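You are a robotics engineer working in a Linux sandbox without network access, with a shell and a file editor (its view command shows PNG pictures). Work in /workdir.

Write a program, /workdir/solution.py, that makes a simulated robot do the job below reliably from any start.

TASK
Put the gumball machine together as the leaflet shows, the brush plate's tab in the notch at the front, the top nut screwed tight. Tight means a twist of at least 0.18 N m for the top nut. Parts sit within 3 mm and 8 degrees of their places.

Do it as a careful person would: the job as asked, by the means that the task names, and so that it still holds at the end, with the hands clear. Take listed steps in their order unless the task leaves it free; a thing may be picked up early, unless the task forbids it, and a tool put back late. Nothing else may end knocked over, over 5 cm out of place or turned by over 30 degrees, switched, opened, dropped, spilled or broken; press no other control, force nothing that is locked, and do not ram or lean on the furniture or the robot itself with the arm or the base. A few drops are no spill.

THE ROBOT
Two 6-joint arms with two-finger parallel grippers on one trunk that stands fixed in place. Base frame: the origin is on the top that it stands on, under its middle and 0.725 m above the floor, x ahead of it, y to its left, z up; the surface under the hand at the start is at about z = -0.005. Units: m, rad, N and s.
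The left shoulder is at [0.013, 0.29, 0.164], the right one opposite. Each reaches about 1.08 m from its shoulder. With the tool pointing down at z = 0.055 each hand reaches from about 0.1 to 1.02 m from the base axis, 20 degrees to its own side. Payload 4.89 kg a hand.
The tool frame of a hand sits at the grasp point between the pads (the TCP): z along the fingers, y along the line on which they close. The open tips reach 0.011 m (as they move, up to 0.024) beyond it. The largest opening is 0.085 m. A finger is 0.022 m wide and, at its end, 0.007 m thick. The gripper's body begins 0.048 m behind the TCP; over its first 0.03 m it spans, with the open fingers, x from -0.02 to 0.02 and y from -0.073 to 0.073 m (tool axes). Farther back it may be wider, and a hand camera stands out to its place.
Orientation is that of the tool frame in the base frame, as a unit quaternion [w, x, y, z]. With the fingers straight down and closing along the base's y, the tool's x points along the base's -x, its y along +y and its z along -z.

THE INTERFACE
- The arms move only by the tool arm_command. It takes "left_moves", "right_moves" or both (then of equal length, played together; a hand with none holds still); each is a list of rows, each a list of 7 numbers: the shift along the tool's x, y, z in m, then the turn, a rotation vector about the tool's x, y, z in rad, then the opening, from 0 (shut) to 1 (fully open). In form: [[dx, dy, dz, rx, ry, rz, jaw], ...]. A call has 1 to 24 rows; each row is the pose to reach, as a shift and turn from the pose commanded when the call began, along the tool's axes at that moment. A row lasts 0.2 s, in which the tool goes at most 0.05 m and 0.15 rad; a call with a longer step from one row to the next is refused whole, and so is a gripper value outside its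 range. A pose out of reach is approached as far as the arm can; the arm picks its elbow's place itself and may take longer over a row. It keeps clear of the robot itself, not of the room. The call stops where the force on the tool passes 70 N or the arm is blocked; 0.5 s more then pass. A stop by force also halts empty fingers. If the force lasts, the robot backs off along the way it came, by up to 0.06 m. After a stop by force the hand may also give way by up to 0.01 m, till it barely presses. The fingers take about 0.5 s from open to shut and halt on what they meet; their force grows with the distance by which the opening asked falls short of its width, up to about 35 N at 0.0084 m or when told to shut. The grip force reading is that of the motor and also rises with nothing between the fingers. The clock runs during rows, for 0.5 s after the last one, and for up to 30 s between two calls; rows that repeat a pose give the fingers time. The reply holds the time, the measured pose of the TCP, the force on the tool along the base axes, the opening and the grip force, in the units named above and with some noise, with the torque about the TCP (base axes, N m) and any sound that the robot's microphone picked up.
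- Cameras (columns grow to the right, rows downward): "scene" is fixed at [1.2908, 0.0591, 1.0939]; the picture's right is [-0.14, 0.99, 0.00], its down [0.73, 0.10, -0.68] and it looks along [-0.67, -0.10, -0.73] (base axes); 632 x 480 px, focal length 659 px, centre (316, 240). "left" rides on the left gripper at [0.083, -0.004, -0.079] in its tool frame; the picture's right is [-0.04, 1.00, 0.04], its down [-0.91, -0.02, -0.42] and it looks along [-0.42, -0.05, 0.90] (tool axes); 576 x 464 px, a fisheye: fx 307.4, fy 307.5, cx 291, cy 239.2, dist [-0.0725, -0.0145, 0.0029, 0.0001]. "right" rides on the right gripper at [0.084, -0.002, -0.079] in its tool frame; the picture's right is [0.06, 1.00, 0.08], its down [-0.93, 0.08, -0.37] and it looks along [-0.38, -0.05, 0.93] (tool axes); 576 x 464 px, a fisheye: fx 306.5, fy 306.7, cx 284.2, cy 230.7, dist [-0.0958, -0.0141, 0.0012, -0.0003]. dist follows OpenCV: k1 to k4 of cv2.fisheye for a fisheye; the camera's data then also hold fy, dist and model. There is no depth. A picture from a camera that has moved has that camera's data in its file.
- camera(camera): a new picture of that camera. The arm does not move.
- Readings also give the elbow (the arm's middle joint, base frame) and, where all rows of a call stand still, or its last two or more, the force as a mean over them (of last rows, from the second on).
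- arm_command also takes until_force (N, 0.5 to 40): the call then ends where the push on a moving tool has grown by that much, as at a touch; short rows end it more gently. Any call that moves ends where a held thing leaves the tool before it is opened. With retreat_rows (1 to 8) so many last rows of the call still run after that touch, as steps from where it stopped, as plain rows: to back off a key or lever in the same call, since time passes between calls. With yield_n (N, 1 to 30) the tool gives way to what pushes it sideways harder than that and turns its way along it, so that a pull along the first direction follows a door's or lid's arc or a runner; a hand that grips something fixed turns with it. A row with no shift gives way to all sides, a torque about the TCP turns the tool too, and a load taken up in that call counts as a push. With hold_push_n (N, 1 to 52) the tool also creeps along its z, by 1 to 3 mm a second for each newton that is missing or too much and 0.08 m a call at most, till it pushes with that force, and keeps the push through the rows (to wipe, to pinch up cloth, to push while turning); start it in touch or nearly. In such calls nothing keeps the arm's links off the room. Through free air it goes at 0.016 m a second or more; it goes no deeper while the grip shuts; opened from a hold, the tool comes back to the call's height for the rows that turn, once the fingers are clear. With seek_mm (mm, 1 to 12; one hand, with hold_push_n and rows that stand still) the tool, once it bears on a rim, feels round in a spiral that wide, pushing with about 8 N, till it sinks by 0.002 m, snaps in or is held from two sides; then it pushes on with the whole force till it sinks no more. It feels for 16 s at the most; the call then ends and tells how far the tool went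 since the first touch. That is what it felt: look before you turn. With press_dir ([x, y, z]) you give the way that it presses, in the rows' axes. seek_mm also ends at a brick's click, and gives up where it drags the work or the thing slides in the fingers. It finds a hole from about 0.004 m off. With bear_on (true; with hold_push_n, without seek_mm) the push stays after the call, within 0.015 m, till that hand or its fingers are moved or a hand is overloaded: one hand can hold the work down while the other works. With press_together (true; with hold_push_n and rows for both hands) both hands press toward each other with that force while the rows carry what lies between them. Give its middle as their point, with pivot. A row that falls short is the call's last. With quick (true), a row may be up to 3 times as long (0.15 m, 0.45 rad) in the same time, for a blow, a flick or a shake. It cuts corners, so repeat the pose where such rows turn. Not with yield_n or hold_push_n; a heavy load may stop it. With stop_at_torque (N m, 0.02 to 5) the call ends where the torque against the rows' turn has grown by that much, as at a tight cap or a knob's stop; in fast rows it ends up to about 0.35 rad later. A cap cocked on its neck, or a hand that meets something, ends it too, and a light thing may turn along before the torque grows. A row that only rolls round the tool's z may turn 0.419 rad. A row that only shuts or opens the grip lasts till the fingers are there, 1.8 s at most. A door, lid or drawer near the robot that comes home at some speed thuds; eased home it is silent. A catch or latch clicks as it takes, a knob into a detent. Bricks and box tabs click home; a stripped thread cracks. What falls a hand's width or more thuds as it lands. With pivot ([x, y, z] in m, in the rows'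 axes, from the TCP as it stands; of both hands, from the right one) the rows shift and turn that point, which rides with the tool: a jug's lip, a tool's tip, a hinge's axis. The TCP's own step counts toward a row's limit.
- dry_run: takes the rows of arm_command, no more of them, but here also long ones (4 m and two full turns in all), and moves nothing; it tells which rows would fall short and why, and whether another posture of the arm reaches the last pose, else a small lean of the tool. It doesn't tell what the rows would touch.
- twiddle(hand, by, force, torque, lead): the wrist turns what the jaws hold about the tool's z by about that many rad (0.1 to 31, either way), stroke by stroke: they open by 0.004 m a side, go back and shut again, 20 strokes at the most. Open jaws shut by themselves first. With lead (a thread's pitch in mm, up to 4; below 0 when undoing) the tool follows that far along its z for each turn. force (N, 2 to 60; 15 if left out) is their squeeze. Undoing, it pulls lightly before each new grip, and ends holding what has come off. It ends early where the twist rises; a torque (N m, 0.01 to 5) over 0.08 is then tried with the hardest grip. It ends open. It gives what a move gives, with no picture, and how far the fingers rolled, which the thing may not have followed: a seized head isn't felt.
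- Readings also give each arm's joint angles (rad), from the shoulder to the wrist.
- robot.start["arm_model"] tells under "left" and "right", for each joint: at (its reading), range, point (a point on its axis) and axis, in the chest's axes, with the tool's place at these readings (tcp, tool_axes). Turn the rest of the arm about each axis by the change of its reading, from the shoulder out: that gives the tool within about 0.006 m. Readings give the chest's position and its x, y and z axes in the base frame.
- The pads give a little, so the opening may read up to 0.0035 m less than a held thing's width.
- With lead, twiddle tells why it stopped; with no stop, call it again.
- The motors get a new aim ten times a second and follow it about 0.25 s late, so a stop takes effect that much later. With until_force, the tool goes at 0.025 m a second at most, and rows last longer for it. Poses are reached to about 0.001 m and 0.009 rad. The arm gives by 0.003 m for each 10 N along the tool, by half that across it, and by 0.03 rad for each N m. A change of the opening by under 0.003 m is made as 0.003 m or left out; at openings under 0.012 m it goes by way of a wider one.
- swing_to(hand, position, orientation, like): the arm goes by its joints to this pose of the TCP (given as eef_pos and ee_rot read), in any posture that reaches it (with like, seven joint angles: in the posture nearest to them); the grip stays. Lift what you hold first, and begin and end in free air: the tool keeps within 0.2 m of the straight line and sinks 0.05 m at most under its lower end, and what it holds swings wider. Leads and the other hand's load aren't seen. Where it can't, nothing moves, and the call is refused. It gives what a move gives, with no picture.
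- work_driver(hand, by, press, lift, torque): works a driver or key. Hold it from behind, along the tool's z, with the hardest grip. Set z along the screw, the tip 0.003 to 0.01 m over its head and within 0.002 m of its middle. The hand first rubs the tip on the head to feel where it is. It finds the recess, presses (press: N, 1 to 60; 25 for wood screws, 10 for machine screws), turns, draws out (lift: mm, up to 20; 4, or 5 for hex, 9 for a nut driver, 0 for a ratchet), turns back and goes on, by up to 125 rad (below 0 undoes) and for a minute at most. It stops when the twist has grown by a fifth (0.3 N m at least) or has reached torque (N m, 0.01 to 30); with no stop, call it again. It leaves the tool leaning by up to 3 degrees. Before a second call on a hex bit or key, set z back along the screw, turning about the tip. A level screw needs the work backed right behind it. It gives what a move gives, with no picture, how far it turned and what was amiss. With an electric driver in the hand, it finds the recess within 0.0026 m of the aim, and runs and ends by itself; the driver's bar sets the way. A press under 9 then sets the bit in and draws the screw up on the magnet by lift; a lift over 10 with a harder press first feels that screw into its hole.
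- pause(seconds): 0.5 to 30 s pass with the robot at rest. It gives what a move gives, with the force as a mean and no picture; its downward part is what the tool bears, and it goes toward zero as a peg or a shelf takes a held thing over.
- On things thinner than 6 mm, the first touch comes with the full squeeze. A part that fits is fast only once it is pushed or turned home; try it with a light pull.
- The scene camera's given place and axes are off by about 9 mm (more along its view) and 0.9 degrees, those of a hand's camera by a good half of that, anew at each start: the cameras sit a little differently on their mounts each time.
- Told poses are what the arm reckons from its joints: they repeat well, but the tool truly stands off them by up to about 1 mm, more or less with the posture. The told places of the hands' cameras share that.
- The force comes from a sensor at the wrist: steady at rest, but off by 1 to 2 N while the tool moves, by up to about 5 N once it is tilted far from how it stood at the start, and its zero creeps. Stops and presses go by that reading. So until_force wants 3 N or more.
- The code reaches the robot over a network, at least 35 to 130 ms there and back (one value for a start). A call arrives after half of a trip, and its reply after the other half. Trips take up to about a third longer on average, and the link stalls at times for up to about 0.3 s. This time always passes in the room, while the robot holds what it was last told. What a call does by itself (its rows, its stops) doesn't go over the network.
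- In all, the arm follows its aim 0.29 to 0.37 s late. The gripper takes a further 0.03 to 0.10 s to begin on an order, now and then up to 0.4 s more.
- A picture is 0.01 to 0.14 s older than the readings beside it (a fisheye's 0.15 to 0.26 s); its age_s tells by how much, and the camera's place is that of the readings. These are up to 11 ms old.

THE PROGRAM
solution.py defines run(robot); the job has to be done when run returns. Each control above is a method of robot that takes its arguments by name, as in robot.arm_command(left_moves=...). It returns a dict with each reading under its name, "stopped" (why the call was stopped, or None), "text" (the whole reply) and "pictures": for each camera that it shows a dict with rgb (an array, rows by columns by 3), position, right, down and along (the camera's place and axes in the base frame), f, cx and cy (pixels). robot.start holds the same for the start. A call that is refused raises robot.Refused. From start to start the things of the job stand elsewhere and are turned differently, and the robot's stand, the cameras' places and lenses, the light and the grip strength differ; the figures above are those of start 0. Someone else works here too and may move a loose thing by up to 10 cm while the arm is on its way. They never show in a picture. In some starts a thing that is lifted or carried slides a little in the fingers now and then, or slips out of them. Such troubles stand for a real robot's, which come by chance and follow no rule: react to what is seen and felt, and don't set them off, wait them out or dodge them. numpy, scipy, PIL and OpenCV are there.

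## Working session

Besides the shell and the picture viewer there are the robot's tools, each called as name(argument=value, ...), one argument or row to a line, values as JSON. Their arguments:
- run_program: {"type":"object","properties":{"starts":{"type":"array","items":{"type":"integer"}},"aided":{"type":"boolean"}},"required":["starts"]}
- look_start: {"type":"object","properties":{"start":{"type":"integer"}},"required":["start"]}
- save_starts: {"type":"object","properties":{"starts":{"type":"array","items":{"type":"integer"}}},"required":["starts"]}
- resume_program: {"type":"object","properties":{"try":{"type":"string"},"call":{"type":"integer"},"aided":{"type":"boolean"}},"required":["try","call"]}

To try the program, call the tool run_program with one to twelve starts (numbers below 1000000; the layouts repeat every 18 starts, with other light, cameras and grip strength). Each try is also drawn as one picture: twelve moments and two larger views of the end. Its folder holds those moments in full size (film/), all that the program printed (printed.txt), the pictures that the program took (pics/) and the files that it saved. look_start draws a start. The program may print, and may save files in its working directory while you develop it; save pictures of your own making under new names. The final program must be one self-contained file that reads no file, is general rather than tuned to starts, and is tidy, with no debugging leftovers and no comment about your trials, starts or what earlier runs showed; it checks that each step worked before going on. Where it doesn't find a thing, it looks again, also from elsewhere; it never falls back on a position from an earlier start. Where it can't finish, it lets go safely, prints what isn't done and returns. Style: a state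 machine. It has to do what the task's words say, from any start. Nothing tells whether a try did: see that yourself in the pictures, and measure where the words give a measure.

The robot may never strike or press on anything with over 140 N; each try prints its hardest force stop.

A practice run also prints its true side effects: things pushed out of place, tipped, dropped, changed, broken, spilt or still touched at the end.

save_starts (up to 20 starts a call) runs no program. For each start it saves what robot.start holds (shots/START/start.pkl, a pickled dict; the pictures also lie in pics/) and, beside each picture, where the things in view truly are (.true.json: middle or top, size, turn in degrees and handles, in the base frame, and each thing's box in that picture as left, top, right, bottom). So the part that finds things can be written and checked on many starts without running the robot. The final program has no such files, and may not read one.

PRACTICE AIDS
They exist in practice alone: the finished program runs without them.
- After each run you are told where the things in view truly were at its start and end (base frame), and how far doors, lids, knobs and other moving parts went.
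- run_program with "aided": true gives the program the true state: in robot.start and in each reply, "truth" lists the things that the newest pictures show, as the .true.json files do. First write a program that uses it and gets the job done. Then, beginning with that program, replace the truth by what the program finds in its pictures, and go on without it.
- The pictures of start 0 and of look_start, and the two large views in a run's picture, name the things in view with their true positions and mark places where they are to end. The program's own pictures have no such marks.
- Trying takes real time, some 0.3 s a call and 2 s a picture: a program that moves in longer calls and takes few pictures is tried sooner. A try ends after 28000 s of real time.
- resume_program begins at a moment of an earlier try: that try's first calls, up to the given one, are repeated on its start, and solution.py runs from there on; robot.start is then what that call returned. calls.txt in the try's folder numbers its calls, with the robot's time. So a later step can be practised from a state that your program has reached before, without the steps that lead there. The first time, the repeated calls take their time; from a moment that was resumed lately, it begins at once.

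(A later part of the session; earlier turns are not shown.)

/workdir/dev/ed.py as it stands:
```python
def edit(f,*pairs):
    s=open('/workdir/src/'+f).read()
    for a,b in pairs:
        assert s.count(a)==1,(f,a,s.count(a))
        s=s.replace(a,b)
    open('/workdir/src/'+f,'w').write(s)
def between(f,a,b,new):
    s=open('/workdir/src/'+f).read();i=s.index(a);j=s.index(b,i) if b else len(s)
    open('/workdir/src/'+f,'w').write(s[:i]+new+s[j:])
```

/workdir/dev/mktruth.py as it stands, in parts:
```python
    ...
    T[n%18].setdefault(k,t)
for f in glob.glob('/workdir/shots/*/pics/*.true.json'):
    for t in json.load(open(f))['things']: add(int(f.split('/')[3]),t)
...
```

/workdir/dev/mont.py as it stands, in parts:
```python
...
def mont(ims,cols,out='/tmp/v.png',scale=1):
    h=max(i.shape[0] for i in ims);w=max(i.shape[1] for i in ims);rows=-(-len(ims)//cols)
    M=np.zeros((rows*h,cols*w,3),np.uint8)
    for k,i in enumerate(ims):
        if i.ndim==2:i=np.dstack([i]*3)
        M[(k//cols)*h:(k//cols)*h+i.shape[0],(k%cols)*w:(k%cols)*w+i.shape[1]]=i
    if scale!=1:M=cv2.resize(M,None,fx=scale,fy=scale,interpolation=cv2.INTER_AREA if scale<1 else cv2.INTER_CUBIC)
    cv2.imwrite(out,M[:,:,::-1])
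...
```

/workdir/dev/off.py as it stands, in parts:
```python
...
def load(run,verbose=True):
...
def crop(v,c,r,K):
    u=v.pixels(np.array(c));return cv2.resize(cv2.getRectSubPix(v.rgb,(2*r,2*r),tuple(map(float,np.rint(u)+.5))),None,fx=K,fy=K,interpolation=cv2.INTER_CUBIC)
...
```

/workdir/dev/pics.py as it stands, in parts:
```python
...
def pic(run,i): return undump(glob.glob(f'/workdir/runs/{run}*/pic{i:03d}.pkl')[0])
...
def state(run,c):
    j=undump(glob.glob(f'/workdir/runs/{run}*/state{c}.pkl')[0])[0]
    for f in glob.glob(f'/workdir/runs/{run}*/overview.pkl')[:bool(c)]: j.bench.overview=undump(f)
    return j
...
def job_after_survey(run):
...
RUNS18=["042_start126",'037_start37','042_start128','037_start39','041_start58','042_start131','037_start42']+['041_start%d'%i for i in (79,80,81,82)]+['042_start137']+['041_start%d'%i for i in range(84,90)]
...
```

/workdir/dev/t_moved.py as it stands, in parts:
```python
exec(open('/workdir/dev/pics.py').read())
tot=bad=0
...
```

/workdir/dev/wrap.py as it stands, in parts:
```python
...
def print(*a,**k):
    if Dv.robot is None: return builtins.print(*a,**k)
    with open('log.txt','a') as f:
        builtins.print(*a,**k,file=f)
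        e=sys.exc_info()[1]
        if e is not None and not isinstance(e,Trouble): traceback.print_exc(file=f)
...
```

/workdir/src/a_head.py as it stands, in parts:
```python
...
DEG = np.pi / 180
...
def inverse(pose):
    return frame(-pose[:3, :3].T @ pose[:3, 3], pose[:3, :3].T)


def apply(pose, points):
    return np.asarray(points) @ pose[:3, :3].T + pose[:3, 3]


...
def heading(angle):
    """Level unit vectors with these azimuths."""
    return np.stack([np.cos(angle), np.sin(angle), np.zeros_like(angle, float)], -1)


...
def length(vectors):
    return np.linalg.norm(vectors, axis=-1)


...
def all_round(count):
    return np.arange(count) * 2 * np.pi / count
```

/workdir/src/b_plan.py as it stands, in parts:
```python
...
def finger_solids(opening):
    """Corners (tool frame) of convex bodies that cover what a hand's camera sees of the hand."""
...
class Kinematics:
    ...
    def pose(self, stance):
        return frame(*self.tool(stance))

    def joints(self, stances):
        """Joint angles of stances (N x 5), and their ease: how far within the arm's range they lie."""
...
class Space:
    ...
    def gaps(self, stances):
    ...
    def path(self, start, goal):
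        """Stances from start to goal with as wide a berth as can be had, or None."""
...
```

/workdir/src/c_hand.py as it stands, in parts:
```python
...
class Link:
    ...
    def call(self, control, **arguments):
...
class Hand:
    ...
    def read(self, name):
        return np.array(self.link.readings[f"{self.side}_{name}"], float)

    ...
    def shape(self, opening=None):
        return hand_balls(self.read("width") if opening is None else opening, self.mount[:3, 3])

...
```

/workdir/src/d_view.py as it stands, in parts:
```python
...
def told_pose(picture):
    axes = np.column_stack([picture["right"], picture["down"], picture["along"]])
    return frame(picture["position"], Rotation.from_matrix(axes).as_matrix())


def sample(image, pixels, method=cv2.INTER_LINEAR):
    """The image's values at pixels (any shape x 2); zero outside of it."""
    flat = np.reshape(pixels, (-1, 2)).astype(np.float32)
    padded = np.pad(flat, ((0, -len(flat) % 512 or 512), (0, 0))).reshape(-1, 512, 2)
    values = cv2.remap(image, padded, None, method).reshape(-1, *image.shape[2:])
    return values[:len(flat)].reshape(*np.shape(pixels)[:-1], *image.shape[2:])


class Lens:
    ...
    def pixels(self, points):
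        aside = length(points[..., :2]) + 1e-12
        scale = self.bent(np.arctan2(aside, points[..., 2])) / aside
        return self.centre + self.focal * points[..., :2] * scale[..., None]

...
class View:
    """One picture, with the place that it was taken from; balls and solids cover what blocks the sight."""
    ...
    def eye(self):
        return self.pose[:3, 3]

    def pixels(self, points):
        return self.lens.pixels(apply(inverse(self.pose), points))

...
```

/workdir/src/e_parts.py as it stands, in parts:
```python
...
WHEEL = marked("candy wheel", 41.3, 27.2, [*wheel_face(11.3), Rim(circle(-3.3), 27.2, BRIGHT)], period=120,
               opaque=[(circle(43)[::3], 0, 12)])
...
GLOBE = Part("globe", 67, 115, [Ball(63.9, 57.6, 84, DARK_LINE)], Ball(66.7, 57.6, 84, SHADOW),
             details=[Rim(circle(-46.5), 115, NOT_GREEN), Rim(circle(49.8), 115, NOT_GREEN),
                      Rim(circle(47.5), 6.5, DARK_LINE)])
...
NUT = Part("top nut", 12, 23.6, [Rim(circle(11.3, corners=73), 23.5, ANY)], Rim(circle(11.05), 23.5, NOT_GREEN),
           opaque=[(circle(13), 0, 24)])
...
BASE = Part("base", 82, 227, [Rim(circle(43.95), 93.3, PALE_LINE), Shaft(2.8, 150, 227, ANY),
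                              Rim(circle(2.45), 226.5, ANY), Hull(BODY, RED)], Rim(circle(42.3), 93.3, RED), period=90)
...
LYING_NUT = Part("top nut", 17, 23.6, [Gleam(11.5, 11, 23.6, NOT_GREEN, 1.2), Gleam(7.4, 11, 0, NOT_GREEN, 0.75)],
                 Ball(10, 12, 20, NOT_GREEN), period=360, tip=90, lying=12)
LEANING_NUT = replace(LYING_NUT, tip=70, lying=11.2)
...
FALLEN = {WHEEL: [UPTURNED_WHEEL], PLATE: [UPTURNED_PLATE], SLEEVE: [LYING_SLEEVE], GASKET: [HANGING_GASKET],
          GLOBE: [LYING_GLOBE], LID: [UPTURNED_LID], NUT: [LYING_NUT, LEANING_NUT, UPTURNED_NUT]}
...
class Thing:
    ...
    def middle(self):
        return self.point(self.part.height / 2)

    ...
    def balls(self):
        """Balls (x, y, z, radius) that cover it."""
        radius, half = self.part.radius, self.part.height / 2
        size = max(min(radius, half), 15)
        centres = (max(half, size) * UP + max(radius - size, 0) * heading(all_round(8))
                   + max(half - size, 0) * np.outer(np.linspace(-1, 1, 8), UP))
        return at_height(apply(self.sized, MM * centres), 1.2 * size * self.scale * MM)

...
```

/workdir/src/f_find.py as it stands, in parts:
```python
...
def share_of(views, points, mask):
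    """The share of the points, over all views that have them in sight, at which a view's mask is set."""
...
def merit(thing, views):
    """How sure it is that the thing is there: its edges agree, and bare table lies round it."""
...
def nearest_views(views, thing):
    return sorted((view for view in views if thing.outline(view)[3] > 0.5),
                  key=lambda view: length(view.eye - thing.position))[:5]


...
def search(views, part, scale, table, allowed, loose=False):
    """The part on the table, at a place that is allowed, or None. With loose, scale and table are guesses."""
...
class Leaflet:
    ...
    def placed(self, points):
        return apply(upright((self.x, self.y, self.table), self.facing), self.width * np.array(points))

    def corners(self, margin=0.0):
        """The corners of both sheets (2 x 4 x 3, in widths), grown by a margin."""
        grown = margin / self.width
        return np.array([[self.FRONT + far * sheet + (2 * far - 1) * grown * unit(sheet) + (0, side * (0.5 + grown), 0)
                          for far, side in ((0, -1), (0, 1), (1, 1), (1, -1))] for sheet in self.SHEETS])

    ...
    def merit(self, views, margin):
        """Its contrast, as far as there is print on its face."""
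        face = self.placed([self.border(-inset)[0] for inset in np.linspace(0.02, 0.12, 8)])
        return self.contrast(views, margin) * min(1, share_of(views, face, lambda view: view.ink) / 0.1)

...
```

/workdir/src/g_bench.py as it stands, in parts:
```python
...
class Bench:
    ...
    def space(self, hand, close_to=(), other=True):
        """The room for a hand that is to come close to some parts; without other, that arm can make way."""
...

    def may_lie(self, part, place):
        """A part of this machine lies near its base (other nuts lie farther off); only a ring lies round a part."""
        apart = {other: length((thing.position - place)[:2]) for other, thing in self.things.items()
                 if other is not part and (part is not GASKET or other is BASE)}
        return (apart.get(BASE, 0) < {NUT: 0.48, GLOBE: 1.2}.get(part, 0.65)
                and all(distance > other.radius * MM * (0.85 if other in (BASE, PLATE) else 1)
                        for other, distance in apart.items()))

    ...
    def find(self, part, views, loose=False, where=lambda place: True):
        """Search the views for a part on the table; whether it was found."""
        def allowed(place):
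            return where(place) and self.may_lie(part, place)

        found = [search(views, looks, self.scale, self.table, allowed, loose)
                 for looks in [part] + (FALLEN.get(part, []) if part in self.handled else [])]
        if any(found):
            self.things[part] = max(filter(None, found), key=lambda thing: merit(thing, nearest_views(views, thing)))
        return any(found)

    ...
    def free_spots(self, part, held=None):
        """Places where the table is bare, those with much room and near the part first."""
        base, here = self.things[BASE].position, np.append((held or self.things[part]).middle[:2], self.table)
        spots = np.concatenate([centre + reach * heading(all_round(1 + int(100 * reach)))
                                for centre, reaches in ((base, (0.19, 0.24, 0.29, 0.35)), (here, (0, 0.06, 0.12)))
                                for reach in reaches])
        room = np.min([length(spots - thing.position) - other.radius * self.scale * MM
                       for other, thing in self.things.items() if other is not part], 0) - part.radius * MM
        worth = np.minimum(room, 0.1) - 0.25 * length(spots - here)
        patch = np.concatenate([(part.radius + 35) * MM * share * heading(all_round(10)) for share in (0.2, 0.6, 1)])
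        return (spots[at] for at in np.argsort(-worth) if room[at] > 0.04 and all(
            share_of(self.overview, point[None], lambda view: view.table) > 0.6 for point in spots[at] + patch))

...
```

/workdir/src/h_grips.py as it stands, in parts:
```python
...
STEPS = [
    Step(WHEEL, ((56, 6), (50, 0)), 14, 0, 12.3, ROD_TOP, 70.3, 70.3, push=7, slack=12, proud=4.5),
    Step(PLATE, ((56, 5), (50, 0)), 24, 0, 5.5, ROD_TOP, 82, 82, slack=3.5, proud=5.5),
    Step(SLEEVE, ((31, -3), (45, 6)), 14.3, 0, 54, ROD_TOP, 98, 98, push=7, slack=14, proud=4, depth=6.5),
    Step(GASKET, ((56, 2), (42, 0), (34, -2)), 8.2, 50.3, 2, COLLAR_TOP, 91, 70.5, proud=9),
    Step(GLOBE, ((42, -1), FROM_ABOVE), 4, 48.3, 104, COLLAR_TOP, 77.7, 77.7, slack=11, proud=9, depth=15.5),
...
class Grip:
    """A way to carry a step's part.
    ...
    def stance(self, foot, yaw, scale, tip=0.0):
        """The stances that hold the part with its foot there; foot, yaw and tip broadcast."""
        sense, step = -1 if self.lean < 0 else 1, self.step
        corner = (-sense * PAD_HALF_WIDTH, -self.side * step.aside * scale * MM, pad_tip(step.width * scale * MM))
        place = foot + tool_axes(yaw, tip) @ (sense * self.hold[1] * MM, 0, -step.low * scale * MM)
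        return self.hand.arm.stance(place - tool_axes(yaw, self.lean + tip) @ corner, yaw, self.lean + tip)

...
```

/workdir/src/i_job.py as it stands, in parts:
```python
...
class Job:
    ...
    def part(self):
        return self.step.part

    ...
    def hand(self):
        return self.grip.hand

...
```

View /workdir/runs/087_start753/film.png

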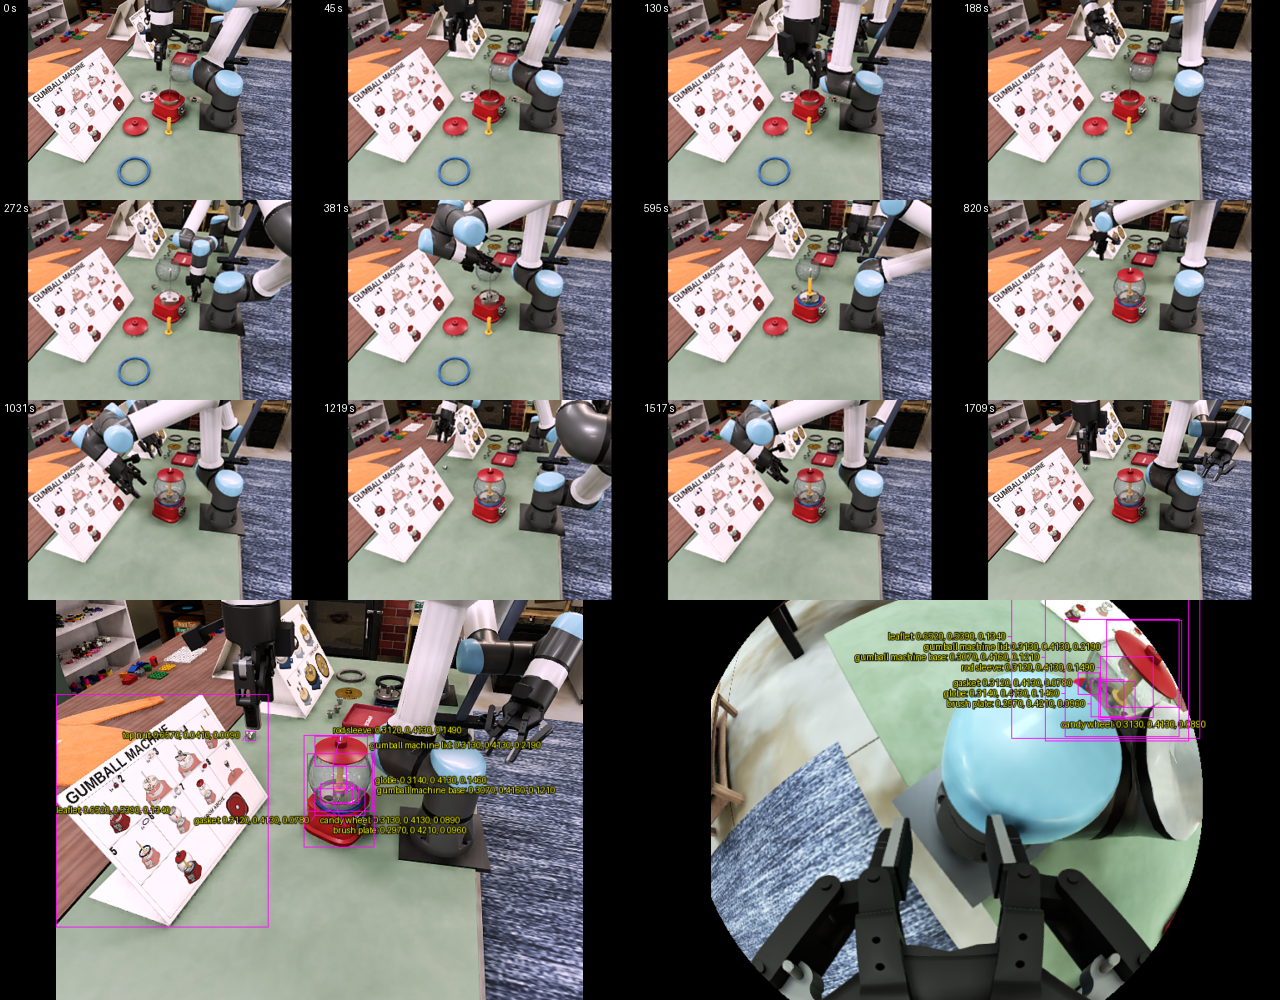

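```bash
cd /workdir && sed -n 1,122p src/f_find.py; ls shots | tr '\n' ' '; ls shots/$(ls shots | head -1) shots/$(ls shots | head -1)/pics; cat dev/off.py | head -60
```

```text
# ---------------------------------------------------------------------------------------------
# The search for things on the table
# ---------------------------------------------------------------------------------------------

MAP_CORNER, MAP_CELL, MAP_SHAPE = np.array([-0.3, -1.2]), 0.003, (500, 800)


def votes(view, part, scale, table):
    """A map of the table: each edge in the view votes for the place where the part's mark would touch it."""
    image = view.smooth @ np.float32(part.mark.shade[:3])
    slopes = [np.int16(cv2.Sobel(image, -1, *order)) for order in ((1, 0), (0, 1))]
    rows, columns = np.nonzero(cv2.Canny(*slopes, 10, 16, L2gradient=True) * view.clear)
    pixels, outward = np.column_stack([columns, rows]), -unit(np.dstack(slopes)[rows, columns])
    rays = view.rays(pixels)
    normals = unit(np.cross(view.rays(pixels + outward @ QUARTER_TURN), rays))
    starts = view.eye - scale * part.mark.support(normals)
    distances = (table - starts[:, 2]) / np.minimum(rays[:, 2], -0.01)
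    cells = (starts[:, :2] + distances[:, None] * rays[:, :2] - MAP_CORNER) / MAP_CELL
    on_table = sample(view.table, pixels + 4 * outward, cv2.INTER_NEAREST) > 0
    weights = distances * np.where(on_table | (part is BASE), 1, 0.15)
    return np.histogram2d(*cells.T, MAP_SHAPE, [(-0.5, size - 0.5) for size in MAP_SHAPE], weights=weights)[0]


def likely_places(views, part, scale, table):
    """Places where the part may stand, the likeliest first."""
    tally = np.float32(sum(votes(view, part, scale, table) for view in views))
    width = 1 + part.radius / 70 + part.play / 5
    tally = cv2.GaussianBlur(tally, (0, 0), width) - cv2.GaussianBlur(tally, (0, 0), 4 * width)
    peaks = np.argwhere((tally == cv2.dilate(tally, np.ones((9, 9)))) & (tally > 0.1 * tally.max()))
    return at_height(MAP_CORNER + MAP_CELL * peaks[np.argsort(-tally[tuple(peaks.T)])], table)


def share_of(views, points, mask):
    """The share of the points, over all views that have them in sight, at which a view's mask is set."""
    hits = sights = 0
    for view in views:
        pixels = view.pixels(points)
        clear = sample(view.clear, pixels, cv2.INTER_NEAREST) > 0
        hits, sights = hits + np.sum(sample(mask(view), pixels, cv2.INTER_NEAREST)[clear] > 0), sights + clear.sum()
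    return hits / max(sights, 1)


def resting(part, place, yaw, scale):
    """The part as it stands or lies at a place on the table."""
    axes = rotation((0, part.tip * DEG, 0))
    foot = scale * MM * (part.middle_height * UP - part.height / 2 * axes[:, 2])
    return Thing(part, upright(place, yaw) @ frame(foot, axes), scale)


def merit(thing, views):
    """How sure it is that the thing is there: its edges agree, and bare table lies round it."""
    place = thing.middle - thing.part.middle_height * thing.scale * MM * UP

    def share(radius, height, mask=lambda view: view.table):
        return share_of(views, place + at_height(circle(radius), height) * thing.scale * MM, mask)

    apart = 0.3 + 1.6 * share(thing.part.radius + 10, 0)
    if thing.part.name == NUT.name:         # so small an outline often finds edges by chance
        apart = share(30, 12) / 0.75 * (share(5, 22) < 0.6)
    coloured = thing.part.name != LID.name or share(35, 14, lambda view: view.red) > 0.4
    return coloured * thing.agreement * min(1, apart) * min(1, thing.seen + 0.3)


def nearest_views(views, thing):
    return sorted((view for view in views if thing.outline(view)[3] > 0.5),
                  key=lambda view: length(view.eye - thing.position))[:5]


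def first_guess(views, part, place, scale):
    """The likeliest way for a part to rest at a place for which it got votes."""
    if part is HANGING_GASKET:
        return hanging_gasket(views, place, scale)
    things = [resting(part, place, yaw * DEG, scale) for yaw in np.arange(0, part.period or 1, 6)]
    if part is LYING_GLOBE:
        things = [replace(thing, pose=turned(thing.pose, rock * DEG * thing.pose[:3, 1], thing.middle))
                  for thing in things for rock in range(-24, 25, 8)]
    if part.droop:
        droops = part.droop * DEG * np.append(heading(all_round(16)), [0 * UP], 0)
        best = likeliest([replace(thing, pose=turned(thing.pose, droop, thing.position))
                          for thing in things[::5] for droop in droops], views, 0.006)
        things = [replace(best, pose=best.pose @ inverse(things[0].pose) @ thing.pose) for thing in things]
        return likeliest(things, views, 0.006).fitted(views, on_the_level(part), 0.007)
    if part.play:
        best = likeliest(things, views, 0.003)
        things = [resting(part, place + part.play * MM * share * heading(yaw), yaw, scale)
                  for yaw in azimuth(best.pose[:3, 2]) + all_round(2) for share in np.linspace(-1, 1, 13)]
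    return likeliest(things, views, 0.003)


def search(views, part, scale, table, allowed, loose=False):
    """The part on the table, at a place that is allowed, or None. With loose, scale and table are guesses."""
    freedom = on_the_level(part, 0.005 * loose, 0.05 * loose)
    best, least, count = None, 0.45 if part is LYING_GLOBE else 0.5, 4 if part is LYING_GLOBE or part.droop else 10
    for place in itertools.islice(filter(allowed, likely_places(views, part, scale, table)), count):
        nearest = nearest_views(views, resting(part, place, 0, scale))
        if len(nearest) > 1 or (nearest and length(nearest[0].eye - place) < 0.45):
            thing = first_guess(nearest[:3], part, place, scale).fitted(nearest, freedom, 0.005)
            if allowed(thing.middle) and merit(thing, nearest) > least:
                best, least = thing, merit(thing, nearest)
    return best


def hanging_gasket(views, place, scale):
    """The ring above the table near a place that lies best on what is blue; the best guesses breed new ones."""
    depths = [99 + cv2.distanceTransform(blue, cv2.DIST_L2, 3) - cv2.distanceTransform(1 - blue, cv2.DIST_L2, 3)
              for blue in (np.uint8(view.tones[..., 1] < -0.25) for view in views)]
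    ring, random = at_height(circle(50.3)[3::3], 3.7) * scale * MM, np.random.default_rng(0)
    middle, span = np.append(place + 0.07 * UP, 0 * UP), np.array([0.12, 0.12, 0.065, 1.3, 1.3, 0])
    guesses = middle + span * random.uniform(-1, 1, (20000, 6))
    for spread in 0.75 ** np.arange(14):
        guesses = np.clip(guesses, middle - span, middle + span)
        rings = guesses[:, None, :3] + ring @ Rotation.from_rotvec(-guesses[:, 3:]).as_matrix()
        worth = sum(np.maximum(sample(depth, view.pixels(rings)), 96 - 40 * spread).mean(1)
                    for view, depth in zip(views, depths))
        best = guesses[np.argsort(-worth)[:100]]
        guesses = np.repeat(best, 40, 0) + 0.12 * spread * span * random.normal(size=(4000, 6))
    return Thing(HANGING_GASKET, frame(best[0, :3], rotation(best[0, 3:])), scale).judged(views)


@dataclass
0 1 10 1000 11 12 13 14 15 16 17 18 19 2 22 25 26 3 30 32 33 34 4 43 44 48 5 51 52 6 61 62 66 69 7 70 8 9 shots/0:
pics
start.pkl

shots/0/pics:
000_left.json
000_left.png
000_left.true.json
000_right.json
000_right.png
000_right.true.json
000_scene.json
000_scene.png
000_scene.true.json
import pickle,sys,glob,time,os;sys.path.insert(0,'/workdir/dev')
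from mont import *
for f in sorted(glob.glob('/workdir/src/*.py')): exec(compile(open(f).read(),f,'exec'))
np.set_printoptions(precision=4,suppress=True,linewidth=170)
def toolpose(p,h=None):
    r=p['readings'];h=h or p['cam'];return frame(r[h+'_eef_pos'],Rotation.from_quat(np.roll(r[h+'_ee_rot'],-1)).as_matrix())
def load(run,verbose=True):
    D=pickle.load(open(glob.glob(f'/workdir/runs/{run}*/log.pkl')[0],'rb'))
    D['lens']={c:Lens(p) for c,p in D['start']['pictures'].items() if c!='scene'}
    D['V']=[View(p,D['lens'][p['cam']]) if p['cam']!='scene' else None for p in D['log']]
    for cam in('left','right'):
        I=[i for i,p in enumerate(D['log']) if p['cam']==cam and p['tag'] in('start','around')];V=[D['V'][i] for i in I]
        for v in V: v.clear[cv2.blur(v.rgb.max(2),(5,5))<35]=0
        n=calibrate_aim(V);m=calibrate_place(V,inverse(toolpose(D['log'][I[0]]))@V[0].told,D['log'][I[1]]['readings'][cam+'_width'])
        c=V[0].lens.correction
        if verbose: print(cam,n,m,c[:3,3]*1e3,rotation_vector(c[:3,:3])/DEG)
    return D
from cam0 import plane
def side(D,i,c,ur,vr,res,g=5,gam=.8):
    v=D['V'][i];c=np.array(c,float);a=azimuth(v.eye-c)
    print(i,'elev %.0f dist %.3f'%(np.degrees(np.arcsin(unit(v.eye-c)[2])),length(v.eye-c)))
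    return plane(D['log'][i],c,heading(a+np.pi/2),UP,ur,vr,res,gam,g,v.pixels)
def top(D,i,c,a,r,res,g=5,gam=.8):
    return plane(D['log'][i],c,heading(np.array(a)),heading(np.array(a+np.pi/2)),(-r,r),(-r,r),res,gam,g,D['V'][i].pixels)
def crop(v,c,r,K):
    u=v.pixels(np.array(c));return cv2.resize(cv2.getRectSubPix(v.rgb,(2*r,2*r),tuple(map(float,np.rint(u)+.5))),None,fx=K,fy=K,interpolation=cv2.INTER_CUBIC)
def cached(run):
    """load with calibration cached"""
    d=glob.glob(f'/workdir/runs/{run}*/log.pkl')[0];f=d.replace('log.pkl','cal.pkl')
    if not os.path.exists(f):
        D=load(run);pickle.dump({c:l.correction for c,l in D['lens'].items()},open(f,'wb'));return D
    D=pickle.load(open(d,'rb'));D['lens']={c:Lens(p) for c,p in D['start']['pictures'].items() if c!='scene'}
    for c,m in pickle.load(open(f,'rb')).items():
        if c!='scene': D['lens'][c].correction=m
    D['V']=[View(p,D['lens'][p['cam']]) if p['cam']!='scene' else None for p in D['log']];return D
AROUND=[os.path.basename(d) for d in sorted(glob.glob('/workdir/runs/009_*')+glob.glob('/workdir/runs/010_*'))]
import json,re
TRUTH=json.load(open('/workdir/dev/truth.json'))
def truth(run): return TRUTH[str(int(re.search(r'start(\d+)',glob.glob(f'/workdir/runs/{run}*')[0])[1])%18)]
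def true_scale(run): return truth(run)['globe']['size'][0]/.134
def plot(x,Y,title='',step=2,w=300,h=200):
    im=np.full((h,w,3),255,np.uint8);Y=np.reshape(Y,(len(x),-1));lo,hi=Y.min(),Y.max();X=lambda x_:(x_-x[0])/(x[-1]-x[0])*(w-10)+5
    for t in np.arange(np.ceil(x[0]/step)*step,x[-1],step): cv2.line(im,(int(X(t)),14),(int(X(t)),h-12),(215,215,215));cv2.putText(im,'%g'%t,(int(X(t))-7,h-2),0,.33,(0,0,0))
    for j in range(Y.shape[1]): cv2.polylines(im,[np.c_[X(x),h-14-(Y[:,j]-lo)/(hi-lo+1e-9)*(h-30)].astype(np.int32)],False,[(255,0,0),(0,160,0),(0,0,255),(0,0,0)][j%4],1,cv2.LINE_AA)
    cv2.putText(im,f'{title} [{lo:.0f},{hi:.0f}]',(4,11),0,.4,(0,0,0));return im
NAMES={'candy wheel':WHEEL,'brush plate':PLATE,'rod sleeve':SLEEVE,'gasket':GASKET,'globe':GLOBE,'gumball machine lid':LID,'top nut':NUT,'gumball machine base':BASE}
def true_thing(run,name):
    t=truth(run)[name];k=true_scale(run);a=(t['yaw']-90)*DEG;c=np.array(t['centre'])-{'brush plate':.0165,'gumball machine base':.0063}.get(name,0)*k*heading(np.array(a));c[2]=t['foot_top_z'][0]
    return Thing(NAMES[name],upright(c,a),k)
class FakeLink: pass
def masked(run):
    D=cached(run);R=FakeLink();R.start=D['start'];B=Bench(R)
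    for h in B.hands: h.lens=D['lens'][h.side]
    for i,p in enumerate(D['log']):
        B.link.readings=p['readings']
        if p['cam']!='scene': D['V'][i]=B.view(B.hands[p['cam']=='right'],p)
    for c in('left','right'): calibrate_colour([v for p,v in zip(D['log'],D['V']) if p['cam']==c and p['tag'] in('start','around')])
    D['HV']=[v for p,v in zip(D['log'],D['V']) if p['cam']!='scene' and p['tag'] in('start','around')];D['B']=B;return D
def overlay(v,ths,r=None,size=380):
    ths=ths if isinstance(ths,list) else [ths];P=np.concatenate([t.outline(v)[1] for t in ths]);c=np.rint((P.min(0)+P.max(0))/2) if len(P) else np.array([288,232]);r=r or (int(np.ptp(P,axis=0).max()/2+8) if len(P) else 200);K=size/(2*r)
```

```bash
cd /workdir && cat > dev/t_bare.py <<'EOF'
exec(open('/workdir/dev/pics.py').read())
rng=np.random.default_rng(0)
N={}
for f in glob.glob('/workdir/shots/*/pics/*.true.json'):
    n=int(f.split('/')[3])%18;d=json.load(open(f));d=d if isinstance(d,list) else d.get('things',d)
    for t in d:
        if 'thumb' in t['name'] and all(length(np.subtract(t['centre'],c)[:2])>.01 for c in N.get(n,[])): N.setdefault(n,[]).append(t['centre'])
for run in RUNS18:
    n=int(re.search(r'start(\d+)',run)[1])%18
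    b=job_after_survey(run).bench;base=b.things[BASE].position
    sh=lambda p:share_of(b.overview,np.array(p)[None],lambda v:v.table)
    P=base+np.concatenate([r*heading(all_round(60)) for r in(.5,.6)])
    S=np.array([sh(p) for p in P])
    print(n,[('%.2f'%length((c-base)[:2]),'%.2f'%sh(c),'%.2f'%sh([*c[:2],b.table])) for c in np.array(N.get(n,[]))],'own %.2f'%sh(b.things[NUT].middle),np.histogram(S,[0,.2,.4,.6,.8,1.01])[0])
EOF
python dev/t_bare.py
```

```text
0 [] own 0.00 [78  1  3  1 37]
1 [] own 0.00 [76  2  3  2 37]
2 [] own 0.00 [77  3  1  0 39]
3 [] own 0.00 [76  2  0  0 42]
4 [('0.55', '0.20', '1.00'), ('0.60', '0.50', '1.00')] own 0.00 [68  4  2  2 44]
5 [] own 0.00 [79  2  1  1 37]
6 [('0.56', '0.50', '0.62'), ('0.62', '0.75', '1.00'), ('0.68', '0.75', '1.00')] own 0.00 [76  2  0  1 41]
7 [('0.56', '0.20', '0.50'), ('0.61', '0.00', '0.40'), ('0.69', '0.00', '0.60')] own 0.00 [76  2  2  2 38]
8 [('0.54', '0.43', '0.57'), ('0.59', '0.20', '0.57'), ('0.65', '0.25', '0.40')] own 0.00 [70  3  3  2 42]
9 [] own 0.00 [71  8  5  2 34]
10 [('0.55', '0.80', '1.00')] own 0.00 [73  2  1  2 42]
11 [('0.54', '0.57', '0.75'), ('0.61', '0.80', '1.00'), ('0.66', '0.80', '1.00')] own 0.00 [71  4  2  3 40]
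12 [('0.56', '0.50', '1.00'), ('0.62', '1.00', '1.00')] own 0.00 [73  3  3  1 40]
13 [('0.56', '0.40', '0.83')] own 0.00 [72  2  3  3 40]
14 [] own 0.00 [79  2  1  1 37]
15 [('0.57', '0.20', '0.20'), ('0.61', '0.20', '0.20'), ('0.69', '0.50', '1.00')] own 0.00 [69  5  6 14 26]
16 [('0.54', '0.38', '0.50'), ('0.60', '0.57', '0.71'), ('0.66', '0.67', '0.83')] own 0.00 [80  0  4  1 35]
17 [('0.56', '0.60', '0.83'), ('0.61', '0.80', '0.80'), ('0.67', '0.60', '1.00')] own 0.00 [71  3  2 10 34]
```

```bash
cd /workdir && rm -f /tmp/v.png && cat > dev/t_753.py <<'EOF'
exec(open('/workdir/dev/pics.py').read())
from PIL import Image
def unaided_views(run,job,first=0):
    V=[]
    for f in sorted(glob.glob(f'/workdir/runs/{run}/pics/*_*t.png'),key=lambda f:int(os.path.basename(f).split('_')[0])):
        n,side=os.path.basename(f)[:-4].split('_')
        if int(n)<first: continue
        d=json.load(open(f[:-3]+'json'));d['rgb']=np.array(Image.open(f).convert('RGB'));h=job.bench.hands[side=='right']
        tool=told_pose(d)@inverse(h.mount)
        v=View(d,h.lens,np.zeros((0,4)),[apply(tool,c) for c in finger_solids(.085)]);v.n=int(n);V.append(v)
    return V
c=max(int(re.findall(r'\d+',os.path.basename(f))[0]) for f in glob.glob('/workdir/runs/088_start753/state*.pkl'))
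j=state('088_start753',c);b=j.bench
if sys.argv[0].endswith('753.py'):
    d=json.load(open('/workdir/shots/15/pics/000_scene.true.json'));print([t for t in (d if isinstance(d,list) else d['things']) if 'nut' in t['name']][:2])
    V=unaided_views('087_start753',j,400);print(len(V))
    im=[]
    for p in((.657,.041,.009),(.417,-.15,.009)):
        p=np.array(p);W=sorted([v for v in V if sample(v.clear,v.pixels(p[None]))[0]],key=lambda v:length(v.eye-p));W=W[:12:3]
        print([(v.n,round(float(length(v.eye-p)),2)) for v in W]);im+=[crop(v,p,25,6) for v in W]
    mont(im,4)
EOF
python dev/t_753.py
```

```text
[{'name': 'top nut', 'centre': [0.424, 0.236, 0.009], 'size': [0.027, 0.027, 0.026], 'yaw': 136.0, 'tilt': 0, 'foot_top_z': [-0.004, 0.022], 'box': [294, 147, 307, 162]}, {'name': 'thumb nut', 'centre': [0.417, -0.15, 0.009], 'size': [0.024, 0.024, 0.028], 'yaw': -151.0, 'tilt': 0, 'foot_top_z': [-0.004, 0.023], 'box': [324, 45, 334, 58]}]
68
[(451, 0.35), (479, 0.4), (579, 0.42), (449, 0.44)]
[(488, 0.37), (449, 0.41), (579, 0.43), (586, 0.51)]
```

View /tmp/v.png

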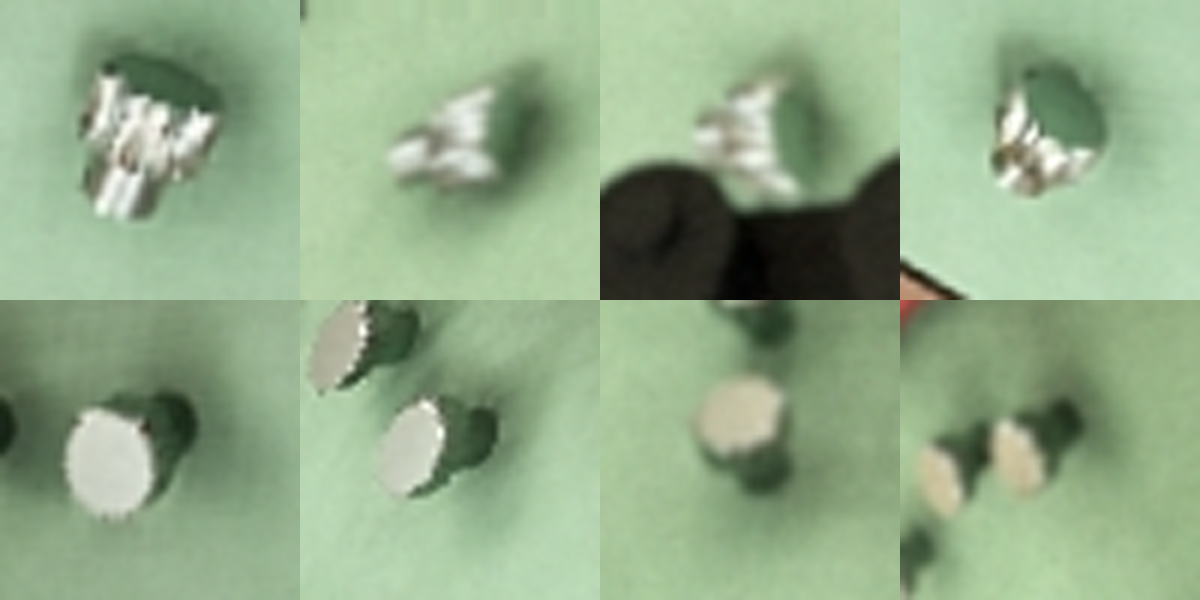

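```bash
cd /workdir && cat > dev/t_753b.py <<'EOF'
exec(open('/workdir/dev/t_753.py').read())
V=unaided_views('087_start753',j,380)
print([v.n for v in V][:30])
for W in (V[:12],V[:20],V[20:37],V[37:54],V[54:]):
  for name,p in (('own',(.657,.041)),('thumb',(.417,-.15)),('thumbs',(.417,-.24))):
    s=''
    for looks in [NUT]+FALLEN[NUT]:
        t=search(W,looks,b.scale,b.table,lambda x:length(x[:2]-p)<(.06 if name=='thumbs' else .025))
        s+='  -   ' if t is None else ' %.2f '%merit(t,nearest_views(W,t))
    print(name.ljust(7),s)
  print('   all:',[None if t is None else (t.middle[:2].round(2),round(merit(t,nearest_views(W,t)),2)) for t in [search(W,l,b.scale,b.table,lambda x:.1<length(x[:2]-(.31,.41))<.9) for l in (LYING_NUT,LEANING_NUT)]])
EOF
python dev/t_753b.py
```

```text
[382, 384, 387, 394, 396, 398, 400, 402, 407, 410, 413, 420, 422, 424, 427, 429, 434, 437, 445, 447, 449, 451, 455, 459, 462, 464, 470, 474, 476, 479]
own       -     -     -     -   
thumb     -     -     -     -   
thumbs    -    0.53   -     -   
   all: [(array([ 0.4 , -0.27]), np.float64(0.53)), None]
own       -     -     -     -   
thumb    0.73   -     -     -   
thumbs    -    0.53   -     -   
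   all: [(array([ 0.4 , -0.27]), np.float64(0.53)), None]
own       -    0.57   -     -   
thumb    0.55   -     -     -   
thumbs   0.72   -     -     -   
   all: [(array([0.65, 0.04]), np.float64(0.57)), None]
own       -     -     -     -   
thumb     -     -     -     -   
thumbs    -     -     -     -   
   all: [None, None]
own       -    0.66   -     -   
thumb    0.67   -     -     -   
thumbs   0.61   -     -     -   
   all: [(array([0.65, 0.04]), np.float64(0.66)), None]
```

```bash
cd /workdir && cat > dev/t_753c.py <<'EOF'
exec(open('/workdir/dev/pics.py').read())
for f in sorted(glob.glob('/workdir/runs/0[6-9]*/log.txt')):
    t=open(f).read();run=f.split('/')[3]
    for m in re.finditer(r"find top nut pic (\d+) \('(\S+)', (\S+), array\(\[(.*?)\]\)[^\n]*\n\[call[^\n]*CHOOSE",t):
        i=int(m[1]);p=np.array(eval('['+m[4]+']'))
        try: P=[pic(run,i-1),pic(run,i)]
        except Exception as e: continue
        W=[q['view'] for q in P];s=''
        for looks in [NUT]+FALLEN[NUT]:
            x=search(W,looks,P[0]['scale'],P[0]['table'],lambda x:length((x-p)[:2])<.06)
            s+='  -   ' if x is None else ' %.2f '%merit(x,nearest_views(W,x))
        print(run,i,m[3].rjust(4),s)
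EOF
timeout 500 python dev/t_753c.py | sort -k3,3n
```

```text
063_start303 109  0.0  0.83   -     -     -   
063_start303 93  0.0  0.81   -     -     -   
064_start401 88  0.0  0.75   -     -     -   
064_start403 103  0.0  0.82   -     -     -   
064_start403 112  0.0  0.97   -     -     -   
064_start411 112  0.0  0.95   -     -     -   
064_start411 97  0.0  0.83   -     -     -   
066_start502 97  0.0  0.84   -     -     -   
066_start507 104  0.0  0.76   -     -     -   
074_start620 101  0.0  0.55   -     -     -   
074_start620 106  0.0  0.52   -     -     -   
074_start620 111  0.0  0.61   -     -     -   
074_start620 116  0.0  0.67   -     -     -   
074_start620 121  0.0  0.62   -     -     -   
074_start620 126  0.0  0.63   -     -     -   
074_start620 131  0.0  0.62   -     -     -   
074_start620 136  0.0  0.59   -     -     -   
074_start620 141  0.0  0.64   -     -     -   
074_start620 146  0.0  0.62   -     -     -   
076_start613 129  0.0  0.80   -     -     -   
076_start615 97  0.0  0.97   -     -     -   
076_start620 152  0.0  0.57   -     -     -   
080_start698 128  0.0  0.75   -     -     -   
080_start700 108  0.0  0.93   -     -     -   
080_start704 99  0.0  0.92   -     -     -   
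080_start705 97  0.0  0.73   -     -     -   
082_start708 143  0.0  1.00   -     -     -   
082_start708 150  0.0  0.80   -     -     -   
082_start709 118  0.0  0.99   -     -     -   
082_start711 101  0.0  0.95   -     -     -   
082_start717 194  0.0  0.75   -     -     -   
082_start717 204  0.0  0.75   -     -     -   
084_start735 122  0.0  0.98   -     -     -   
086_start741 97  0.0  0.83   -     -     -   
088_start749 145  0.0  0.67   -     -     -   
088_start749 150  0.0  0.51   -     -     -   
088_start749 160  0.0  0.61   -     -     -   
088_start757 115  0.0  0.80   -     -     -   
088_start757 97  0.0  0.82   -     -     -   
081_start704 107   70   -     -    0.58   -   
081_start704 112   70   -     -    0.64   -   
082_start717 142   70   -     -    0.61   -   
082_start717 161   70   -     -    0.52   -   
082_start717 164   70   -     -    0.55   -   
082_start717 167   70   -     -    0.56   -   
082_start717 187   70   -     -    0.62   -   
088_start749 138   70   -     -    0.61   -   
088_start757 109   70   -     -    0.64   -   
076_start613 123   90   -    0.73   -     -   
076_start620 145   90   -    0.56   -     -   
081_start704 140   90   -    0.53   -     -   
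082_start708 116   90   -    0.64   -     -   
082_start708 123   90   -    0.60   -     -   
082_start708 136   90   -    0.73   -     -   
082_start709 112   90   -    0.61   -     -   
082_start717 173   90   -    0.65   -     -   
082_start717 181   90   -    0.53   -     -   
076_start613 111  180  0.52   -     -    0.74 
076_start613 116  180   -     -     -    0.81 
076_start620 132  180   -     -     -    0.58 
076_start620 138  180   -     -     -    0.86 
082_start708 129  180  0.52   -     -    0.82 
082_start709 105  180   -     -     -    0.87 
```

```bash
cd /workdir && cat > /tmp/e.py <<'EOF'
exec(open('/workdir/dev/ed.py').read())
edit('g_bench.py',
('''    def may_lie(self, part, place):
        """A part of this machine lies near its base (other nuts lie farther off); only a ring lies round a part."""
''','''    def may_lie(self, part, place, tip=0.0):
        """Whether a part can be at this place, tipped over so far; only a ring lies round another part.

        The parts lie near their base unless they have rolled away. Nuts that stand farther off are not this machine's.
        """
        reach = 0.48 if part is NUT and tip % 180 == 0 else 1.2 if part in self.handled else 0.65
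'''),
("""        return (apart.get(BASE, 0) < {NUT: 0.48, GLOBE: 1.2}.get(part, 0.65)
""","""        return (apart.get(BASE, 0) < reach
"""),
("""        def allowed(place):
            return where(place) and self.may_lie(part, place)

        found = [search(views, looks, self.scale, self.table, allowed, loose)
                 for looks in""","""        found = [search(views, looks, self.scale, self.table,
                        lambda place: where(place) and self.may_lie(part, place, looks.tip), loose)
                 for looks in"""),
("""if room[at] > 0.04 and all(
""","""if room[at] > 0.04 and self.may_lie(part, spots[at]) and all(
"""),
)
EOF
python /tmp/e.py; cat src/*.py | awk 'length>120'
cat > dev/t_749.py <<'EOF'
exec(open('/workdir/dev/pics.py').read())
j=state('088_start749',32);b=j.bench
t=b.things[WHEEL];t.pose[:2,3]=(0.86,-0.413)
step=STEPS[0];hand=b.hands[1]
sp=b.space(hand,[WHEEL],other=False);print(sp.swings,hand.stance(),hand.arm.limits)
st=np.outer(np.arange(-1,.6,.05),np.eye(5)[0])+(0,.4,.6,0,0)
print(np.c_[st[:,0],sp.gaps(st)[:,:8]*1e3].round(2))
EOF
python dev/t_749.py
```

```text
[np.float64(-0.3932065278267579), np.float64(3.7432237993998028)] [0.3922 0.2001 0.6602 2.066  0.0027] [[-2.8971  2.8971]
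 [-1.5881  1.8848]
 [ 0.1049  2.7923]
 [-1.0819  4.6947]
 [-2.8971  2.8971]
 [-2.9843  2.9843]]
[[  -1.    343.11  166.57  -89.98 -224.15 -214.77  -71.3   -49.51   -6.93]
 [  -0.95  343.11  171.25  -80.62 -211.24 -199.98  -56.79  -34.15   -2.88]
 [  -0.9   343.11  176.36  -70.4  -197.14 -183.84  -41.14  -17.67    1.45]
 [  -0.85  343.11  181.88  -59.35 -181.89 -166.38  -24.39   -0.12    6.04]
 [  -0.8   343.11  187.81  -47.49 -165.52 -147.64   -6.58   18.46   10.87]
 [  -0.75  343.11  194.13  -34.86 -148.09 -127.68   12.25   38.03   15.95]
 [  -0.7   343.11  200.82  -21.48 -129.63 -106.55   32.04   58.53   21.26]
 [  -0.65  343.11  207.86   -7.39 -110.18  -84.28   52.76   79.92   26.77]
 [  -0.6   343.11  215.24    7.37  -89.81  -60.95   74.34  102.14   32.49]
 [  -0.55  343.11  222.95   22.78  -68.55  -36.61   96.73  125.14   38.39]
 [  -0.5   343.11  230.95   38.78  -46.46  -11.33  119.88  148.86   44.46]
 [  -0.45  343.11  239.23   55.35  -23.6    14.85  143.73  173.24   50.69]
 [  -0.4   343.11  247.77   72.44   -0.02   41.84  168.22  198.21   57.05]
 [  -0.35  343.11  256.56   90.     24.22   69.59  193.29  223.72   63.54]
 [  -0.3   343.11  265.55  107.99   49.05   98.03  218.87  249.71   70.14]
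 [  -0.25  343.11  274.74  126.38   74.42  127.07  244.9   276.1    76.82]
 [  -0.2   343.11  284.11  145.1   100.26  156.65  271.33  302.83   83.58]
 [  -0.15  343.11  293.62  164.12  126.5   186.7   298.07  329.84   90.4 ]
 [  -0.1   343.11  303.25  183.39  153.09  217.15  325.07  357.05   97.26]
 [  -0.05  343.11  312.98  202.85  179.95  247.9   352.25  384.41  104.14]
 [   0.    343.11  322.79  222.47  207.03  278.9   379.55  411.83  111.03]
 [   0.05  343.11  332.65  242.19  234.24  310.05  406.9   439.26  117.9 ]
 [   0.1   343.11  342.54  261.96  261.52  341.29  432.83  466.62  124.75]
 [   0.15  343.11  352.42  281.73  288.81  372.53  432.83  493.85  131.55]
 [   0.2   343.11  362.29  301.46  316.03  403.7   432.83  520.87  138.29]
 [   0.25  343.11  372.1   321.09  343.12  434.72  432.83  521.37  144.95]
 [   0.3   343.11  381.84  340.58  370.01  465.5   432.83  521.37  151.51]
 [   0.35  343.11  391.49  359.87  396.64  495.99  432.83  521.37  152.48]
 [   0.4   343.11  401.02  378.92  422.93  526.09  432.83  521.37  152.48]
 [   0.45  343.11  410.4   397.68  448.82  555.73  432.83  521.37  152.48]
 [   0.5   343.11  419.61  416.11  474.24  584.84  432.83  521.37  152.48]
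 [   0.55  343.11  428.63  434.15  499.14  613.35  432.83  521.37  152.48]]
```

```bash
cd /workdir && cat > dev/t_749.py <<'EOF'
exec(open('/workdir/dev/pics.py').read())
j=state('088_start749',32);b=j.bench
t=b.things[WHEEL];t.pose[:2,3]=(0.86,-0.413)
step=STEPS[0];hand=b.hands[1];L=b.leaflets[1];C=L.placed(L.corners());print(C[0].round(3),hand.arm.shoulder)
u=np.linspace(0,1,80);S=(C[0,0]+u[:,None,None]*(C[0,1]-C[0,0])+u[None,:,None]*(C[0,3]-C[0,0])).reshape(-1,3)
sp=b.space(hand,[WHEEL],other=False)
for hold in ((27,-5),(48,0)):
  g=Grip(hand,step,hold,0)
  for yaw in range(45,200,15):
    st=g.stance(t.position,yaw*DEG,b.scale)[None];gp=sp.gaps(st)[0];c,r=hand.arm.balls(st,hand.shape());k=gp.argmin()
    print(hold,yaw,st[0].round(2),'ease %.2f ball %d gap %.0f'%(hand.arm.joints(st)[1][0],k,gp[k]*1e3),c[0,k].round(3),'true %.0f'%(1e3*np.min(length(c[0][:,None]-S).min(1)-r)))
EOF
python dev/t_749.py
```

```text
[[ 0.406 -0.644 -0.003]
 [ 0.362 -0.218 -0.003]
 [ 0.208 -0.234  0.268]
 [ 0.251 -0.66   0.268]] [ 0.0599 -0.4199  0.1642]
(27, -5) 45 [-0.05  0.88  0.25  0.84  0.47] ease 0.21 ball 10 gap -47 [ 0.211 -0.289  0.224] true -41
(27, -5) 60 [-0.03  0.85  0.25  1.08  0.47] ease 0.42 ball 11 gap -45 [ 0.222 -0.287  0.248] true -40
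(27, -5) 75 [-0.02  0.83  0.25  1.33  0.47] ease 0.44 ball 11 gap -44 [ 0.213 -0.285  0.26 ] true -39
(27, -5) 90 [-0.01  0.8   0.25  1.59  0.47] ease 0.43 ball 11 gap -36 [ 0.206 -0.284  0.27 ] true -36
(27, -5) 105 [-0.02  0.77  0.25  1.85  0.47] ease 0.45 ball 11 gap -28 [ 0.201 -0.285  0.277] true -28
(27, -5) 120 [-0.04  0.74  0.25  2.13  0.47] ease 0.50 ball 11 gap -22 [ 0.198 -0.287  0.283] true -22
(27, -5) 135 [-0.06  0.71  0.25  2.42  0.47] ease 0.51 ball 11 gap -18 [ 0.198 -0.29   0.287] true -18
(27, -5) 150 [-0.1   0.69  0.25  2.72  0.47] ease 0.23 ball 11 gap -16 [ 0.199 -0.295  0.29 ] true -16
(27, -5) 165 [-0.14  0.68  0.25  3.02  0.47] ease -0.05 ball 11 gap -16 [ 0.202 -0.301  0.292] true -15
(27, -5) 180 [-0.19  0.67  0.25 -2.95  0.47] ease 0.01 ball 10 gap -18 [ 0.191 -0.304  0.277] true -17
(27, -5) 195 [-0.23  0.68  0.25 -2.65  0.47] ease 0.29 ball 10 gap -21 [ 0.196 -0.31   0.277] true -21
(48, 0) 45 [0.01 0.94 0.2  0.78 0.84] ease -0.30 ball 11 gap -64 [ 0.236 -0.281  0.184] true -40
(48, 0) 60 [0.04 0.9  0.2  1.01 0.84] ease -0.30 ball 11 gap -69 [ 0.232 -0.275  0.182] true -38
(48, 0) 75 [0.07 0.86 0.2  1.24 0.84] ease 0.12 ball 11 gap -50 [ 0.214 -0.271  0.237] true -34
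(48, 0) 90 [0.08 0.81 0.2  1.49 0.84] ease 0.06 ball 11 gap -35 [ 0.202 -0.27   0.256] true -34
(48, 0) 105 [0.07 0.76 0.2  1.76 0.84] ease 0.08 ball 12 gap -31 [ 0.214 -0.27   0.279] true -31
(48, 0) 120 [0.05 0.71 0.2  2.04 0.84] ease 0.18 ball 11 gap -26 [ 0.195 -0.275  0.272] true -26
(48, 0) 135 [0.01 0.67 0.2  2.35 0.84] ease 0.34 ball 37 gap -37 [ 0.619 -0.3    0.114] true -26
(48, 0) 150 [-0.05  0.63  0.2   2.67  0.84] ease 0.17 ball 38 gap -37 [ 0.605 -0.313  0.107] true -27
(48, 0) 165 [-0.13  0.6   0.2   3.01  0.84] ease -0.07 ball 11 gap -27 [ 0.21  -0.3    0.283] true -27
(48, 0) 180 [-0.21  0.6   0.2  -2.93  0.84] ease -0.02 ball 10 gap -29 [ 0.201 -0.309  0.27 ] true -29
(48, 0) 195 [-0.29  0.6   0.2  -2.59  0.84] ease 0.23 ball 10 gap -35 [ 0.209 -0.32   0.27 ] true -35
```

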